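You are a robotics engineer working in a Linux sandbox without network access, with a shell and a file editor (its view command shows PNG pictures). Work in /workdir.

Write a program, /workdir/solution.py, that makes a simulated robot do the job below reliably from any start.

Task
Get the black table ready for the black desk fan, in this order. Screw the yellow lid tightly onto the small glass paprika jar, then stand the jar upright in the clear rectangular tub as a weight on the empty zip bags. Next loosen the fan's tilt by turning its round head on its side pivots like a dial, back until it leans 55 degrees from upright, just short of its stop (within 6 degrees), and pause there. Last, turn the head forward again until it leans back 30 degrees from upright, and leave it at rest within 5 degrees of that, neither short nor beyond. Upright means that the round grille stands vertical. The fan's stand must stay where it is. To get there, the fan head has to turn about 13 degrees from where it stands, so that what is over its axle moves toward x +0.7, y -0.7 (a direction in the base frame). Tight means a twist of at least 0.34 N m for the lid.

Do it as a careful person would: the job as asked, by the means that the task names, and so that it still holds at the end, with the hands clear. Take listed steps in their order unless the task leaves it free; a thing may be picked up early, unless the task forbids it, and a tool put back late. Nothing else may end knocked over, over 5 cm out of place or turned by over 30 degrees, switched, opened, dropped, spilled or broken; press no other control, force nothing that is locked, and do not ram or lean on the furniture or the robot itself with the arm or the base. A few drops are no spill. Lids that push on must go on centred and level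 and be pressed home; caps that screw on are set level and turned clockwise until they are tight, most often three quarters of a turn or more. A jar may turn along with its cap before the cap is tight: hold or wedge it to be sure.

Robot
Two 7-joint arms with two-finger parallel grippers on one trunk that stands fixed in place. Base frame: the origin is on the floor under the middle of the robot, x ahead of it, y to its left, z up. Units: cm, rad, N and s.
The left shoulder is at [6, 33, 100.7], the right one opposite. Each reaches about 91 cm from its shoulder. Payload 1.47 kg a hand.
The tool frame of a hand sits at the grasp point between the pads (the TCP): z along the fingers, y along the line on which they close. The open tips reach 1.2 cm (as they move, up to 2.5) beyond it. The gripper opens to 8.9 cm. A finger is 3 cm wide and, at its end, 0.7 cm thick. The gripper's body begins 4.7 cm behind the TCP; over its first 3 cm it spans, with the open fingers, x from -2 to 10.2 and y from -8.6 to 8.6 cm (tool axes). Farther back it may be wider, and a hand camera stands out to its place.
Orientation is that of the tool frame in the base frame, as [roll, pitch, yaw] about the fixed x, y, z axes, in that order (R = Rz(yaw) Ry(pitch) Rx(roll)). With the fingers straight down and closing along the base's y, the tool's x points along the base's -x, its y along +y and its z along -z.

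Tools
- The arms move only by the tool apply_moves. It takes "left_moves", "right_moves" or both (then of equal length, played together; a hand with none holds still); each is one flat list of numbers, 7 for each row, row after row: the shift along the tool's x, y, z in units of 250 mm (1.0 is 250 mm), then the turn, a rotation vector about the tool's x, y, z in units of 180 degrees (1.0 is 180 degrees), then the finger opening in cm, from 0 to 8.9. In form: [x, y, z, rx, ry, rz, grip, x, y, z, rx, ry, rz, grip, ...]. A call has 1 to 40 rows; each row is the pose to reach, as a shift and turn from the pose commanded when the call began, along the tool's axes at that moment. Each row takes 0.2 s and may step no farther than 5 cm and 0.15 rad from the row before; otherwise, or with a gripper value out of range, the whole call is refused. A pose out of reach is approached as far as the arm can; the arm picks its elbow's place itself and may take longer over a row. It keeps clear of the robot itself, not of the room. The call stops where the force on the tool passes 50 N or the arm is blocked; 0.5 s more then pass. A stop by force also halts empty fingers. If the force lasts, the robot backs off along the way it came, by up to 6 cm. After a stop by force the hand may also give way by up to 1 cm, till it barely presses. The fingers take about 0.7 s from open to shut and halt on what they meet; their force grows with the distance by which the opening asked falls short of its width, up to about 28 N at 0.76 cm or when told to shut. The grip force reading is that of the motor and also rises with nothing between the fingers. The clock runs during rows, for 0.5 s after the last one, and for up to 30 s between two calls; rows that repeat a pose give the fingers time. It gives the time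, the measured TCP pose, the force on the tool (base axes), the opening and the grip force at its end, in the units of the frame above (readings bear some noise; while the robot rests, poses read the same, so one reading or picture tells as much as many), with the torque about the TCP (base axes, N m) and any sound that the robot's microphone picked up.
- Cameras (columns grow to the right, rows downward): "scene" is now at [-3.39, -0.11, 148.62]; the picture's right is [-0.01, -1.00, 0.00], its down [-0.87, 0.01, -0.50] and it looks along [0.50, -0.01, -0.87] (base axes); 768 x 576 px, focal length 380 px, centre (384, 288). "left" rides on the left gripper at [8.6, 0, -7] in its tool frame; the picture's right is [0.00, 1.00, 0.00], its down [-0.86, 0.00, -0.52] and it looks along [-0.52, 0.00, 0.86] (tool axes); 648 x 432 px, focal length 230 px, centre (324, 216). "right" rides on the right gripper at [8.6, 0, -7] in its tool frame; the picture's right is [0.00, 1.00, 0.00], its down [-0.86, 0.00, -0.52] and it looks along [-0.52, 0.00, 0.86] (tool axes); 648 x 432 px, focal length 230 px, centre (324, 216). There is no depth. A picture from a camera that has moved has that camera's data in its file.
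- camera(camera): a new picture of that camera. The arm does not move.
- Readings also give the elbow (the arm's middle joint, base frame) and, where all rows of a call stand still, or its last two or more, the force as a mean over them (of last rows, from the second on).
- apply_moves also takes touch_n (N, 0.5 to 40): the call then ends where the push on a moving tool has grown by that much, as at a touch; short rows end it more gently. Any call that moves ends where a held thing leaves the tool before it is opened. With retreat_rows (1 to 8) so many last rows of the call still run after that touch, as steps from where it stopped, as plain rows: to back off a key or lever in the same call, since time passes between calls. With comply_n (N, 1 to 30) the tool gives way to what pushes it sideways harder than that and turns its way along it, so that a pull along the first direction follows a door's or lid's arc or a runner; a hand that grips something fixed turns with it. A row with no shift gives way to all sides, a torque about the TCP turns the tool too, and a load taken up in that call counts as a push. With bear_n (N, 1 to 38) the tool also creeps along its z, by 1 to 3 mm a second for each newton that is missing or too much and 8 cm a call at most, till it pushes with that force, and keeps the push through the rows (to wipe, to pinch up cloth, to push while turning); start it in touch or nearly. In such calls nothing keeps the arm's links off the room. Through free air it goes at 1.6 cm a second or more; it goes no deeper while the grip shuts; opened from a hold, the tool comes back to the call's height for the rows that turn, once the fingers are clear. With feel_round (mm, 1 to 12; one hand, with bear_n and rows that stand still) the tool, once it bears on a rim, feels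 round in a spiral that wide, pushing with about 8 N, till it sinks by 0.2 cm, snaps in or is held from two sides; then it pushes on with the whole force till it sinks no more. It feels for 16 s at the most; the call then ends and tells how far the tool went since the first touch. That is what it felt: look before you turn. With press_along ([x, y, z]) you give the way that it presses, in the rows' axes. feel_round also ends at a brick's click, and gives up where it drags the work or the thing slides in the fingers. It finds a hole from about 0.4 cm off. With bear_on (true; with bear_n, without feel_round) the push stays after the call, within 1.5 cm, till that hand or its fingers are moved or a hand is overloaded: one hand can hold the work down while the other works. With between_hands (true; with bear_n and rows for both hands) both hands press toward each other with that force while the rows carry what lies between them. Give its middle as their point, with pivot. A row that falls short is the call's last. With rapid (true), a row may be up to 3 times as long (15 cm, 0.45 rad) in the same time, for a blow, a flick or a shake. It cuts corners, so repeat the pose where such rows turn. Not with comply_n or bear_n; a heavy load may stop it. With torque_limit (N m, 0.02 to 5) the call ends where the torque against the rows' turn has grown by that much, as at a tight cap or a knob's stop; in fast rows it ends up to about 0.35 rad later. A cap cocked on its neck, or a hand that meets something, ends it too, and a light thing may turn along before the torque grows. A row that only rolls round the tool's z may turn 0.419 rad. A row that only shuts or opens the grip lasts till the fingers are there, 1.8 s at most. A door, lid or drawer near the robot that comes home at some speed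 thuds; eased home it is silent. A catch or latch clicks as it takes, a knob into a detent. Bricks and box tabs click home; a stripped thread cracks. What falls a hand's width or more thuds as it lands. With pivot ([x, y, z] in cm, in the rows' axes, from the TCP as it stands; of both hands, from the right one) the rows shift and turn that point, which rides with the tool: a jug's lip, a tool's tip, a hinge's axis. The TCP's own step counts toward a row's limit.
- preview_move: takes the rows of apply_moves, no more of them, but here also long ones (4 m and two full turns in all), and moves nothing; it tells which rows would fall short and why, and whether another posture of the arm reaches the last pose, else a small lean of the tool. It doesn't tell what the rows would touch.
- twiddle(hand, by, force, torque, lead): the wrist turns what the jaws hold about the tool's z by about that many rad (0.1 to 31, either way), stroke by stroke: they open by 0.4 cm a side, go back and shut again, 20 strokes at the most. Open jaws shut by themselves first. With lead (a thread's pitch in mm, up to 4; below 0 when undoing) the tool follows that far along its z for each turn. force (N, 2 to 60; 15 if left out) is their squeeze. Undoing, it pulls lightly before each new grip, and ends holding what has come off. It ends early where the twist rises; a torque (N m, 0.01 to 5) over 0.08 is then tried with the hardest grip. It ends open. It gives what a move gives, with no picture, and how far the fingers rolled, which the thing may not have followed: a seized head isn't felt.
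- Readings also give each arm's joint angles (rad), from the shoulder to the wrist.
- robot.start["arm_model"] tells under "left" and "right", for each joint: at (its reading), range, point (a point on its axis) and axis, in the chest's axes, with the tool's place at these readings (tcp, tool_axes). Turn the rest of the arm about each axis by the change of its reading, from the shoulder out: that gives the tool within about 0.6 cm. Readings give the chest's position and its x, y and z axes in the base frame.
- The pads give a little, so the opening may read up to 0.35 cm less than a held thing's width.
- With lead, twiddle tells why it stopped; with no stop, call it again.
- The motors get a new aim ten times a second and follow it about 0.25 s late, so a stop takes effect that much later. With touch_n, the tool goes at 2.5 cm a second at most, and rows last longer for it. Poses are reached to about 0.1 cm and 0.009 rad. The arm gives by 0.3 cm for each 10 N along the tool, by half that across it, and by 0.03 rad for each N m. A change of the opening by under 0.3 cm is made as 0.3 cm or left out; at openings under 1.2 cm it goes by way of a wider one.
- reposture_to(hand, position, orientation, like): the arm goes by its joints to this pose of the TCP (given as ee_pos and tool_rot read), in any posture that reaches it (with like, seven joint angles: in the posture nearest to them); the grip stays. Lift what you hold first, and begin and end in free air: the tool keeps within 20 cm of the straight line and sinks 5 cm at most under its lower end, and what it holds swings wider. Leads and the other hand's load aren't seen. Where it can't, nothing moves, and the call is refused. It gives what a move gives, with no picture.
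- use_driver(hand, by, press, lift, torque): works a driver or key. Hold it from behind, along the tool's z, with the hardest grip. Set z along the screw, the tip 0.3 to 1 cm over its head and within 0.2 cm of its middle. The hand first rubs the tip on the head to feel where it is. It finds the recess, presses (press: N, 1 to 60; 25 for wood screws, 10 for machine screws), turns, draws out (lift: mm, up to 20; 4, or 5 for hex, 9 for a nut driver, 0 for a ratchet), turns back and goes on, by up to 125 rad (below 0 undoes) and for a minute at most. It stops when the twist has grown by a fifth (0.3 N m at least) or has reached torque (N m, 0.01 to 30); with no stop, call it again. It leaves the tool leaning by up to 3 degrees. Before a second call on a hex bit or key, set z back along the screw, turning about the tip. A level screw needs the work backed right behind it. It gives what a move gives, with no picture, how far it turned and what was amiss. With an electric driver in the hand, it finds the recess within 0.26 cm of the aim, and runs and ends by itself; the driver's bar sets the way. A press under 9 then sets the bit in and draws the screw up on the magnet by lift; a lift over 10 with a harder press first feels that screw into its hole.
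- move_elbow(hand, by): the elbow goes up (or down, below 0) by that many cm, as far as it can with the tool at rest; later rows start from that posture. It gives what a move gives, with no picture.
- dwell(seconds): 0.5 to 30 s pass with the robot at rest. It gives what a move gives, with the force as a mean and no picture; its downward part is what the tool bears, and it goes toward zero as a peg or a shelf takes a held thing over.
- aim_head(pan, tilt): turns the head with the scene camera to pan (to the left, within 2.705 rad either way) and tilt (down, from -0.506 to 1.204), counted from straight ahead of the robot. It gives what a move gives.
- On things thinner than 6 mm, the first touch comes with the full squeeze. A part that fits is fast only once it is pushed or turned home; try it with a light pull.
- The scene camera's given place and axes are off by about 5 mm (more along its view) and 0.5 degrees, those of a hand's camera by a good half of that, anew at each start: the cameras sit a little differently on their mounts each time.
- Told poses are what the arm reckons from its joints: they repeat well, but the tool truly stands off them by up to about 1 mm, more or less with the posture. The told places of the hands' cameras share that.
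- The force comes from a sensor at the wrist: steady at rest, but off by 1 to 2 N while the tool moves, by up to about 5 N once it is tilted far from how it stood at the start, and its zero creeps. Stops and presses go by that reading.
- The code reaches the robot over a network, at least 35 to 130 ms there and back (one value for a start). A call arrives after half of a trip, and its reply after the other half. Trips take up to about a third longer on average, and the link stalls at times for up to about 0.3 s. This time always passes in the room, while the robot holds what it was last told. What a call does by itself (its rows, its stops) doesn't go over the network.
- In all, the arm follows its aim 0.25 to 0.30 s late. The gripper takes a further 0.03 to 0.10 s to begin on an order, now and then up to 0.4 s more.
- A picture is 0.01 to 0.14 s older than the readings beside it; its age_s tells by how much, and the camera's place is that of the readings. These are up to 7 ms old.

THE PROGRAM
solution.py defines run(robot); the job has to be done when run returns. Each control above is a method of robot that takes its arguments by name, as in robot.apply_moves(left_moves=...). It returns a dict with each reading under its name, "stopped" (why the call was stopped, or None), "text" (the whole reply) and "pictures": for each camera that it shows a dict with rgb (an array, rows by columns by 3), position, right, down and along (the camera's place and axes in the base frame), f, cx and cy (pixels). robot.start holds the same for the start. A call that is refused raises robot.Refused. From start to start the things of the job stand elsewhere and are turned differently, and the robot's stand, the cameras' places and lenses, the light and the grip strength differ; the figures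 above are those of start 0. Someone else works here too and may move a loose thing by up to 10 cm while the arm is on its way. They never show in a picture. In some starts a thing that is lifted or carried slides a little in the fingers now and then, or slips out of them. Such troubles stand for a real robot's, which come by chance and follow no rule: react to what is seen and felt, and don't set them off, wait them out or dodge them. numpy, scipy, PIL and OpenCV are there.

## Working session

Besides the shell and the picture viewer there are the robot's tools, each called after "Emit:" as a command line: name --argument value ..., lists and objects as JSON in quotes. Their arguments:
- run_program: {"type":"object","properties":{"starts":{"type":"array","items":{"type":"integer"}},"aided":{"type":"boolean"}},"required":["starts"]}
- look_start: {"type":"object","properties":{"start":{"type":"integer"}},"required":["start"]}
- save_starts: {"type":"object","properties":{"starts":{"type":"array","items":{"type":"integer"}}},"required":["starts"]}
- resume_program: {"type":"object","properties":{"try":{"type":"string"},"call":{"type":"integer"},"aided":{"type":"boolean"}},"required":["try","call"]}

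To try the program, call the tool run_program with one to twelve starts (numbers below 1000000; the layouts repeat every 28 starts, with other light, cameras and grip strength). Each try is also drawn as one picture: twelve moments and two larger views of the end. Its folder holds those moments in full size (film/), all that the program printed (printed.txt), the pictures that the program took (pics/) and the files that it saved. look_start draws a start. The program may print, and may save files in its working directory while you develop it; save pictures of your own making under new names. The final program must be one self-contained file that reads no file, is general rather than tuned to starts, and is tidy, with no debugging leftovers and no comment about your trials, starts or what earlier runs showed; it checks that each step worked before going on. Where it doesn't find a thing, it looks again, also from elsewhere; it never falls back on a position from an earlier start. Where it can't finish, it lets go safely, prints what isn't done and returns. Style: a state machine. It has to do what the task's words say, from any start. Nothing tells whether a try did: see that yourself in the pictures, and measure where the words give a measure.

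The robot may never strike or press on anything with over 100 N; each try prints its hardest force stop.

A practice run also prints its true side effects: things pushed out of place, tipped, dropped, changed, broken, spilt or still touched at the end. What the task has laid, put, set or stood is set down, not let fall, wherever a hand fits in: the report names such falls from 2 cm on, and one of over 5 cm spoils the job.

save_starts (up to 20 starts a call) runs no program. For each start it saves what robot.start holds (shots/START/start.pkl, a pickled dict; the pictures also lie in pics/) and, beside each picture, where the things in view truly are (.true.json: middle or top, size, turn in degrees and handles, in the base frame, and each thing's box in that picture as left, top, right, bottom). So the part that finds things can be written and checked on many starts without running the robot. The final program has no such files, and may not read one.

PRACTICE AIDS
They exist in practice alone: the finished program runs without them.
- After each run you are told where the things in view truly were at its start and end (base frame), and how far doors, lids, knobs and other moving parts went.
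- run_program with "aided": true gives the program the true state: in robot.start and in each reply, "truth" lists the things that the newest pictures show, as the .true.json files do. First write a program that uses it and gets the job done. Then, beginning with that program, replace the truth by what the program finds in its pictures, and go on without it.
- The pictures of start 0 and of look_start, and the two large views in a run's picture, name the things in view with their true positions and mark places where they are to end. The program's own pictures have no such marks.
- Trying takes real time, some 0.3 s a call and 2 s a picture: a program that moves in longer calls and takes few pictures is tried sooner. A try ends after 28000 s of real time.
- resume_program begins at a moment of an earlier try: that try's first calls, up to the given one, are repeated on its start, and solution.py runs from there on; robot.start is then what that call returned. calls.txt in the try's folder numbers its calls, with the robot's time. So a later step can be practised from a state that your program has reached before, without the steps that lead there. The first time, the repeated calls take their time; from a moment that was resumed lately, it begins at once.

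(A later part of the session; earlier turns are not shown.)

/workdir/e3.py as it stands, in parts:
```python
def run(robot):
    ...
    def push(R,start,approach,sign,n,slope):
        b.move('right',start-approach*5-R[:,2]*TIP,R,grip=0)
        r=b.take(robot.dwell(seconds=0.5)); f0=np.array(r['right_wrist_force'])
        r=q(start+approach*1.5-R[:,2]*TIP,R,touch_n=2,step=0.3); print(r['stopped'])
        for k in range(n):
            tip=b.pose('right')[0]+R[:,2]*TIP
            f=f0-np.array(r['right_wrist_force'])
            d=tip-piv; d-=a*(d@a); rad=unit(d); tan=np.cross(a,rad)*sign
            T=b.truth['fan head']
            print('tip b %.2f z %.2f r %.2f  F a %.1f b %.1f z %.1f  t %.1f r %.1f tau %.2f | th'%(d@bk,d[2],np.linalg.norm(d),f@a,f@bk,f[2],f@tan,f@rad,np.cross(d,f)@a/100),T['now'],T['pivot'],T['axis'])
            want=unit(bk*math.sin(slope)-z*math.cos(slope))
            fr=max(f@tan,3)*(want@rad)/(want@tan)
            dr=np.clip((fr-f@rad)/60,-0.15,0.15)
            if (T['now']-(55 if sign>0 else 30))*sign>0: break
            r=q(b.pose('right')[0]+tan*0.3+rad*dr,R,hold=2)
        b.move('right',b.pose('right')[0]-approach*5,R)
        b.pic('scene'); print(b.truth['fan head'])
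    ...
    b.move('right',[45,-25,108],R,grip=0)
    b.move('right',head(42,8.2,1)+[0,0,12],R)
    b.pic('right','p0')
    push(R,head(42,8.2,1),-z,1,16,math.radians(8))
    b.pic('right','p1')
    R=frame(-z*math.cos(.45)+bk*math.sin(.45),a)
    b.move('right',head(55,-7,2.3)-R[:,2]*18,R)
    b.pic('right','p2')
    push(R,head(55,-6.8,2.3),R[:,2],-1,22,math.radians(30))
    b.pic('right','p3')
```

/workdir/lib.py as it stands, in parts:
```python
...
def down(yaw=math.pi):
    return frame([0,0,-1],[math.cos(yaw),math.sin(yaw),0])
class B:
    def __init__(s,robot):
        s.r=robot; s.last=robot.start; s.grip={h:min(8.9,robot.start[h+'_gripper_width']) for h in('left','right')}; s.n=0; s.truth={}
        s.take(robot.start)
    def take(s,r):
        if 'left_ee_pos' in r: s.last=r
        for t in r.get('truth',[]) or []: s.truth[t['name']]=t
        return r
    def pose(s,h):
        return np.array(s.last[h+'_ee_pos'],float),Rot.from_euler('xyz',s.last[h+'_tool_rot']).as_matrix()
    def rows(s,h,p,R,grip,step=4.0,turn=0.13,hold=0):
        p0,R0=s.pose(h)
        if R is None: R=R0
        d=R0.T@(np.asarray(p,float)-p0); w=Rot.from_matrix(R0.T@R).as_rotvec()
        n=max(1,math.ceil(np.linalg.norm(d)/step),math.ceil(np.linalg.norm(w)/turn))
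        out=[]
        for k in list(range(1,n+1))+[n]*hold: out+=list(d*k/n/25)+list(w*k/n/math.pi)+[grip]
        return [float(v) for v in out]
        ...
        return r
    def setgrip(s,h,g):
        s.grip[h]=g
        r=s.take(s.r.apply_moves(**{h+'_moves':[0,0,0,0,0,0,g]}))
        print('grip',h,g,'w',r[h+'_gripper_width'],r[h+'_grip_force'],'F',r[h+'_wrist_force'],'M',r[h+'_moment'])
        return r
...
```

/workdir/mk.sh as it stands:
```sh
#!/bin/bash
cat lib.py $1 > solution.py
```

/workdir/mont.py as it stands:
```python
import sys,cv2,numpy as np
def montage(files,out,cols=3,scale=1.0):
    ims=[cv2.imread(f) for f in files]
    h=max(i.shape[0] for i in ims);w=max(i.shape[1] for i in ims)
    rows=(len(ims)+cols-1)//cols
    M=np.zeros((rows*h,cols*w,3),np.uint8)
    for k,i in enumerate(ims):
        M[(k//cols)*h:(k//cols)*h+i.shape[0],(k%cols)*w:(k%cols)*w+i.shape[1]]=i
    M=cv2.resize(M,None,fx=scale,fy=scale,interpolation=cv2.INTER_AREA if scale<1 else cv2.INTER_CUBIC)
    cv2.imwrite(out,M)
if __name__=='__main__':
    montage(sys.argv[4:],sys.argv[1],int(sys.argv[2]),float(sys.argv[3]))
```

```bash
cd /workdir; python3 - <<'E'
s=open('lib.py').read()
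old=s[s.index("    def rows("):s.index("    def setgrip")]
new='''    def path(s,h,p,R,step,turn):
        p0,R0=s.pose(h)
        if R is None: R=R0
        c0,c1=split(R0),split(R); p=np.asarray(p,float)
        n=max(1,math.ceil(np.linalg.norm(p-p0)/step),math.ceil((abs(c1[2]-c0[2])+np.linalg.norm((c1-c0)[:2]))/turn))
        return [(p0+(p-p0)*k/n,join(c0+(c1-c0)*k/n)) for k in range(1,n+1)]
    def enc(s,h,path,grip):
        p0,R0=s.pose(h); out=[]
        for p,R in path: out+=list(R0.T@(p-p0)/25)+list(Rot.from_matrix(R0.T@R).as_rotvec()/math.pi)+[grip]
        return [float(v) for v in out]
    def rows(s,h,p,R,grip,step=4.0,turn=0.13,hold=0):
        P=s.path(h,p,R,step,turn); return s.enc(h,P+P[-1:]*hold,grip)
    def move(s,h,p,R=None,grip=None,step=4.0,turn=0.13,hold=0,**kw):
        if grip is not None: s.grip[h]=grip
        P=s.path(h,p,R,step,turn); P+=P[-1:]*hold
        while P:
            k=len(P) if len(P)<=22 else 20
            r=s.take(s.r.apply_moves(**{h+'_moves':s.enc(h,P[:k],s.grip[h])},**kw)); P=P[k:]
            if r['stopped']: break
        e=np.linalg.norm(s.pose(h)[0]-p)
        print('move',h,np.round(p,2),'err %.2f'%e,'stop',r['stopped'],'F',r[h+'_wrist_force'],'M',r[h+'_moment'],'w',r[h+'_gripper_width'],'q',r[h+'_joint angles'],'el',r[h+'_elbow'])
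        return r
'''
s=s.replace(old,new)
s=s.replace("class B:",'''def join(c):
    return Rot.from_rotvec([c[0],c[1],0]).as_matrix()@down(c[2])
def split(R):
    ax=np.cross([0,0,-1],R[:,2]); n=np.linalg.norm(ax)
    w=ax/n*math.atan2(n,-R[2,2]) if n>1e-9 else np.zeros(3)
    x=Rot.from_rotvec(-w).apply(R[:,0]); y=math.atan2(x[1],x[0])
    return np.array([w[0],w[1],y-2*math.pi if y>2.6 else y])
class B:''')
open('lib.py','w').write(s)
E
./mk.sh e3.py
```

```text
(no output)
```

Emit:
run_program --starts '[0]' --aided true

```text
start 0: the program ran to its end; ended at 74 s after 52 calls; force stops 0; side effects: none; picture: runs/006_start0/film.png
truly, at the start (base frame, cm): paprika jar middle [44.4, -13.2, 77.0], turned -164.0 degrees; clear tub middle [41.1, 11.7, 75.2], turned 106.0 degrees; fan head middle [62.9, -24.3, 82.2], turned to 42.0 degrees (shut 0.0, open 60.0); fan rotor middle [62.7, -24.1, 82.5], turned to -0.0 degrees (shut 0.0, open 360.0); zip bag middle [37.8, 9.3, 72.5]; zip bag middle [41.4, 10.5, 72.7]; zip bag middle [37.1, 8.8, 72.4]; zip bag middle [41.5, 11.9, 72.6]; lid middle [40.0, -23.0, 72.9], turned -90.0 degrees; zip bag middle [43.9, 13.1, 72.5]; clear cup middle [62.7, 3.6, 79.5], turned -90.0 degrees; zip bag middle [46.1, 12.0, 72.6]; zip bag middle [45.4, -3.7, 72.1]; zip bag middle [46.1, 12.4, 72.4]; box front flap middle [66.2, 25.1, 92.7], turned to -0.0 degrees (shut 0.0, open 170.0); glove pack middle [68.3, 25.3, 92.2], its own corners [[59.0, 29.7, 86.6], [61.9, 17.1, 86.6], [81.7, 21.7, 93.1], [78.7, 34.4, 93.1]], 84% lying open
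truly, at the end (base frame, cm): paprika jar middle [44.4, -13.2, 77.0], turned -164.0 degrees; clear tub middle [41.1, 11.7, 75.2], turned 106.0 degrees; fan head middle [64.7, -26.2, 82.3], turned to 32.7 degrees (shut 0.0, open 60.0); fan rotor middle [64.5, -26.0, 82.5], turned to -0.0 degrees (shut 0.0, open 360.0); desk fan middle [67.5, -28.9, 77.7], turned -133.0 degrees; lid middle [40.0, -23.0, 72.9], turned -90.0 degrees; fan switch middle [74.4, -29.5, 74.7], slid to 0.0 (shut 0.0, open 1.4); zip bag middle [45.4, -3.7, 72.1]; clear cup middle [62.7, 3.6, 79.5], turned -90.0 degrees; desk fan cord middle [85.4, -21.0, 72.5]; desk fan plug middle [86.0, -31.0, 80.5], turned 180.0 degrees; snack bag middle [41.6, 53.0, 94.4], turned 88.0 degrees; zip bag middle [46.1, 12.0, 72.6]; zip bag middle [46.1, 12.4, 72.4]; zip bag middle [41.4, 10.5, 72.7]; box front flap middle [66.2, 25.1, 92.7], turned to -0.0 degrees (shut 0.0, open 170.0)
truly, parts that move: fan head turns from 0 (shut) to 60 (open) degrees: 42 at the start, 32.7 to 55.7 on the way, 32.7 at the end; fan rotor turns from 0 (shut) to 360 (open) degrees: -0 at the start, -0 to -0 on the way, -0 at the end; box front flap turns from 0 (shut) to 170 (open) degrees: -0 at the start, -0 to -0 on the way, -0 at the end; fan switch slides from 0 (shut) to 14 (open) mm: 0 at the start, 0 to 0 on the way, 0 at the end
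2.4 r -3.4 tau -0.92 | th 53.3 [62.7, -24.0, 82.6] [0.71, 0.7, 0.0]
tip b -6.96 z -2.66 r 7.45  F a 2.0 b 6.6 z -10.8  t 12.4 r -2.3 tau -0.93 | th 51.2 [62.7, -24.0, 82.6] [0.71, 0.7, 0.0]
tip b -6.88 z -2.97 r 7.50  F a 2.0 b 6.3 z -10.2  t 11.9 r -1.7 tau -0.89 | th 48.6 [62.7, -24.0, 82.6] [0.71, 0.7, 0.0]
tip b -6.74 z -3.31 r 7.51  F a 1.5 b 7.1 z -9.8  t 11.9 r -2.1 tau -0.90 | th 46.0 [62.7, -24.0, 82.6] [0.71, 0.7, 0.0]
tip b -6.62 z -3.51 r 7.50  F a 1.5 b 7.0 z -10.5  t 12.6 r -1.3 tau -0.94 | th 44.1 [62.7, -24.0, 82.6] [0.71, 0.7, 0.0]
tip b -6.48 z -3.76 r 7.49  F a 1.7 b 6.4 z -10.4  t 12.2 r -0.3 tau -0.91 | th 41.7 [62.7, -24.0, 82.6] [0.71, 0.7, 0.0]
tip b -6.37 z -4.06 r 7.55  F a 0.5 b 6.4 z -9.3  t 11.3 r -0.4 tau -0.85 | th 39.2 [62.7, -24.0, 82.6] [0.71, 0.7, 0.0]
tip b -6.29 z -4.35 r 7.65  F a 1.2 b 7.5 z -10.3  t 12.7 r -0.3 tau -0.97 | th 37.0 [62.7, -24.0, 82.6] [0.71, 0.7, 0.0]
tip b -6.18 z -4.54 r 7.67  F a 1.3 b 8.3 z -10.2  t 13.1 r -0.6 tau -1.01 | th 35.1 [62.7, -24.0, 82.6] [0.71, 0.7, 0.0]
tip b -5.97 z -4.95 r 7.75  F a -0.2 b 6.5 z -7.3  t 9.8 r -0.3 tau -0.76 | th 33.4 [62.8, -24.2, 82.6] [0.71, 0.7, 0.0]
tip b -5.46 z -5.53 r 7.77  F a 0.1 b 2.8 z -3.4  t 4.4 r 0.5 tau -0.34 | th 32.9 [63.2, -24.7, 82.6] [0.7, 0.71, 0.0]
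tip b -5.24 z -5.73 r 7.76  F a -0.3 b 3.2 z -3.3  t 4.6 r 0.3 tau -0.36 | th 32.8 [63.4, -24.9, 82.6] [0.7, 0.71, 0.0]
tip b -4.97 z -6.21 r 7.95  F a 0.6 b 1.8 z 0.4  t 1.1 r -1.4 tau -0.09 | th 32.8 [63.7, -25.1, 82.6] [0.7, 0.72, 0.0]
tip b -4.75 z -6.36 r 7.94  F a -0.3 b 1.8 z 0.4  t 1.2 r -1.4 tau -0.09 | th 32.8 [63.8, -25.2, 82.6] [0.7, 0.72, 0.0]
tip b -4.50 z -6.59 r 7.98  F a 1.1 b 1.5 z 0.6  t 0.9 r -1.3 tau -0.07 | th 32.7 [63.9, -25.4, 82.6] [0.69, 0.72, 0.0]
tip b -4.34 z -6.85 r 8.11  F a 0.0 b 2.0 z -0.3  t 1.8 r -0.8 tau -0.15 | th 32.7 [64.0, -25.5, 82.6] [0.69, 0.72, 0.0]
tip b -4.20 z -7.03 r 8.19  F a 0.0 b 0.0 z 0.1  t -0.1 r -0.1 tau 0.00 | th 32.7 [64.2, -25.7, 82.6] [0.69, 0.73, 0.0]
tip b -3.98 z -7.09 r 8.13  F a 0.0 b 1.8 z 0.5  t 1.4 r -1.3 tau -0.11 | th 32.7 [64.2, -25.7, 82.6] [0.69, 0.73, 0.0]
move right [ 57.85 -19.13  81.87] err 0.09 stop None F [0.0, 0.1, -0.4] M [-0.04, 0.0, -0.01] w 0.0 q [0.094, 0.37, 0.291, 2.091, -0.867, 0.695, 0.262] el [21.09, -30.1, 126.21]
{'name': 'fan head', 'centre': [64.7, -26.2, 82.3], 'handles': [[67.9, -29.2, 90.0]], 'moves': 'turns', 'axis': [0.68, 0.73, 0.0], 'pivot': [64.4, -25.9, 82.6], 'now': 32.7, 'shut_open': [0.0, 60.0]}
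```

```bash
cd /workdir; head -32 runs/006_start0/printed.txt | cut -c1-230;  python3 mont.py v/a.png 2 1 $(ls runs/006_start0/pics/*right.png | tail -4)
```

```text
move left [ 35  25 110] err 0.11 stop None F [-0.1, 0.1, 0.3] M [-0.01, -0.02, 0.0] w 8.88 q [0.456, -0.593, -0.127, 2.189, -0.072, 1.545, -2.789] el [-4.51, 38.91, 127.92]
move right [ 45 -25 108] err 0.07 stop None F [-0.3, -0.3, -0.5] M [0.05, -0.04, 0.01] w 0.0 q [-0.173, -0.422, 0.305, 2.149, 0.138, 1.248, -0.703] el [-1.01, -30.2, 129.5]
move right [ 66.03 -27.38 101.36] err 0.24 stop None F [0.2, 0.0, 0.2] M [0.0, 0.02, 0.0] w 0.0 q [-0.173, 0.325, 0.311, 1.543, -0.099, 1.138, -0.632] el [20.11, -33.79, 126.89]
move right [ 65.68 -27.43  96.74] err 0.09 stop None F [-0.1, 0.0, 0.1] M [0.0, -0.01, 0.0] w 0.0 q [-0.171, 0.337, 0.305, 1.665, -0.108, 1.004, -0.621] el [20.51, -33.91, 126.71]
stopped in row 19 (right hand): the force on the tool changed by as much as was asked; the commanded pose now lies on the row's line, as far along as the tool got
tip b 4.71 z 6.97 r 8.41  F a 0.0 b 0.4 z -0.6  t 0.7 r -0.3 tau 0.06 | th 42.0 [62.7, -24.0, 82.6] [0.71, 0.7, 0.0]
tip b 4.91 z 6.95 r 8.51  F a -0.2 b 1.9 z -2.7  t 3.1 r -1.1 tau 0.27 | th 42.0 [62.7, -24.0, 82.6] [0.71, 0.7, 0.0]
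tip b 5.05 z 6.98 r 8.61  F a 0.6 b 3.0 z -6.1  t 6.0 r -3.2 tau 0.51 | th 42.1 [62.7, -24.0, 82.6] [0.71, 0.7, 0.0]
tip b 5.23 z 6.97 r 8.71  F a 0.6 b 4.2 z -7.9  t 8.1 r -3.8 tau 0.71 | th 42.1 [62.7, -24.0, 82.6] [0.71, 0.7, 0.0]
tip b 5.47 z 6.87 r 8.78  F a 1.0 b 4.1 z -10.8  t 9.9 r -5.9 tau 0.87 | th 43.2 [62.7, -24.0, 82.6] [0.71, 0.7, 0.0]
tip b 5.71 z 6.68 r 8.78  F a 0.2 b 3.5 z -10.7  t 9.6 r -5.8 tau 0.85 | th 45.3 [62.7, -24.0, 82.6] [0.71, 0.7, 0.0]
tip b 5.86 z 6.48 r 8.74  F a 0.7 b 3.4 z -11.2  t 10.0 r -6.0 tau 0.88 | th 47.0 [62.7, -24.0, 82.6] [0.71, 0.7, 0.0]
tip b 6.12 z 6.29 r 8.77  F a 0.4 b 3.2 z -10.6  t 9.7 r -5.3 tau 0.85 | th 49.2 [62.7, -24.0, 82.6] [0.71, 0.7, 0.0]
tip b 6.37 z 6.05 r 8.78  F a -0.1 b 1.9 z -11.3  t 9.5 r -6.4 tau 0.83 | th 51.1 [62.7, -24.0, 82.6] [0.71, 0.7, 0.0]
tip b 6.59 z 5.80 r 8.77  F a 0.2 b 2.6 z -11.0  t 10.0 r -5.3 tau 0.88 | th 53.4 [62.7, -24.0, 82.6] [0.71, 0.7, 0.0]
tip b 6.80 z 5.54 r 8.77  F a 0.2 b 2.3 z -11.1  t 10.1 r -5.2 tau 0.88 | th 55.7 [62.7, -24.0, 82.6] [0.71, 0.7, 0.0]
move right [ 67.29 -28.73  95.51] err 0.91 stop None F [-0.1, 0.2, 0.1] M [-0.03, 0.0, -0.01] w 0.0 q [-0.209, 0.41, 0.33, 1.621, -0.148, 0.993, -0.625] el [22.2, -34.7, 125.6]
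{'name': 'fan head', 'centre': [62.9, -24.2, 82.1], 'handles': [[67.7, -29.2, 87.6]], 'moves': 'turns', 'axis': [0.71, 0.7, 0.0], 'pivot': [62.7, -24.0, 82.6], 'now': 55.7, 'shut_open': [0.0, 60.0]}
move right [ 52.25 -13.4   96.68] err 0.13 stop None F [0.3, 0.0, -0.4] M [-0.03, 0.02, -0.01] w 0.0 q [0.127, 0.047, 0.447, 2.058, -0.55, 1.014, 0.084] el [11.78, -30.0, 129.69]
move right [ 55.6  -16.8   87.25] err 0.09 stop None F [0.3, 0.1, 0.1] M [0.0, 0.04, -0.02] w 0.0 q [0.098, 0.232, 0.37, 2.112, -0.74, 0.806, 0.197] el [17.29, -29.99, 128.09]
stopped in row 18 (right hand): the force on the tool changed by as much as was asked; the commanded pose now lies on the row's line, as far along as the tool got
tip b -7.06 z -1.88 r 7.31  F a 0.1 b 0.3 z -0.3  t 0.4 r -0.2 tau -0.03 | th 55.7 [62.7, -24.0, 82.6] [0.71, 0.7, 0.0]
tip b -7.02 z -1.93 r 7.28  F a 2.8 b 2.8 z -5.2  t 5.8 r -1.3 tau -0.42 | th 55.6 [62.7, -24.0, 82.6] [0.71, 0.7, 0.0]
tip b -7.00 z -1.97 r 7.28  F a 2.6 b 4.2 z -7.9  t 8.7 r -1.9 tau -0.64 | th 55.6 [62.7, -24.0, 82.6] [0.71, 0.7, 0.0]
tip b -7.09 z -2.09 r 7.39  F a 2.9 b 5.9 z -10.5  t 11.7 r -2.7 tau -0.87 | th 55.4 [62.7, -24.0, 82.6] [0.71, 0.7, 0.0]
tip b -7.04 z -2.37 r 7.43  F a 2.7 b 7.2 z -10.7  t 12.4 r -3.4 tau -0.92 | th 53.3 [62.7, -24.0, 82.6] [0.71, 0.7, 0.0]
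tip b -6.96 z -2.66 r 7.45  F a 2.0 b 6.6 z -10.8  t 12.4 r -2.3 tau -0.93 | th 51.2 [62.7, -24.0, 82.6] [0.71, 0.7, 0.0]
tip b -6.88 z -2.97 r 7.50  F a 2.0 b 6.3 z -10.2  t 11.9 r -1.7 tau -0.89 | th 48.6 [62.7, -24.0, 82.6] [0.71, 0.7, 0.0]
tip b -6.74 z -3.31 r 7.51  F a 1.5 b 7.1 z -9.8  t 11.9 r -2.1 tau -0.90 | th 46.0 [62.7, -24.0, 82.6] [0.71, 0.7, 0.0]
tip b -6.62 z -3.51 r 7.50  F a 1.5 b 7.0 z -10.5  t 12.6 r -1.3 tau -0.94 | th 44.1 [62.7, -24.0, 82.6] [0.71, 0.7, 0.0]
tip b -6.48 z -3.76 r 7.49  F a 1.7 b 6.4 z -10.4  t 12.2 r -0.3 tau -0.91 | th 41.7 [62.7, -24.0, 82.6] [0.71, 0.7, 0.0]
tip b -6.37 z -4.06 r 7.55  F a 0.5 b 6.4 z -9.3  t 11.3 r -0.4 tau -0.85 | th 39.2 [62.7, -24.0, 82.6] [0.71, 0.7, 0.0]
```

View /workdir/v/a.png

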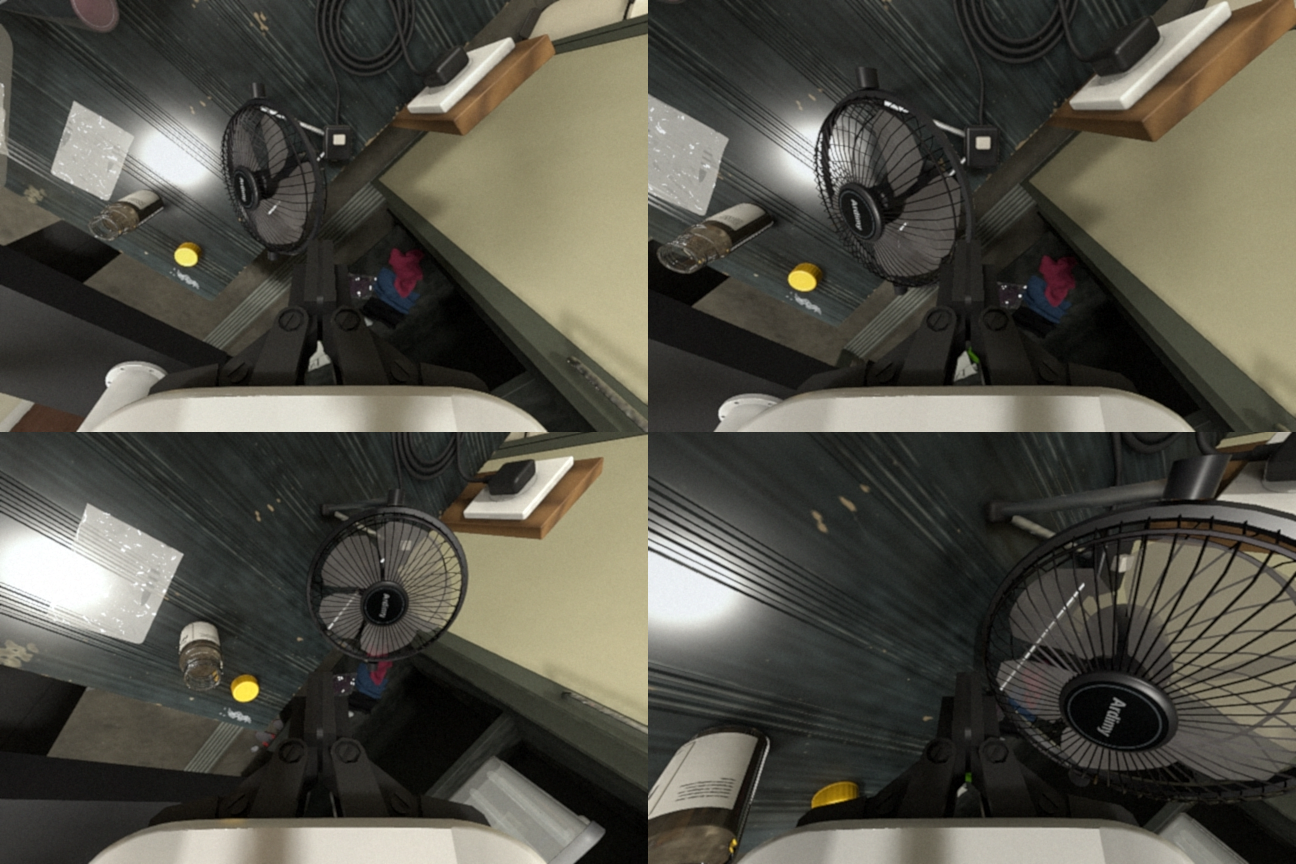

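```bash
cd /workdir; sed -i 's/head(55,-6.8,2.3)/head(55,-5.0,2.7)/; s/math.radians(30))/math.radians(22))/; s/tan\*0.3+/tan*(0.3 if sign>0 else 0.2)+/; s/-1,22,/-1,26,/; /b.pic(.right/d' e3.py; ./mk.sh e3.py
```

```text
(no output)
```

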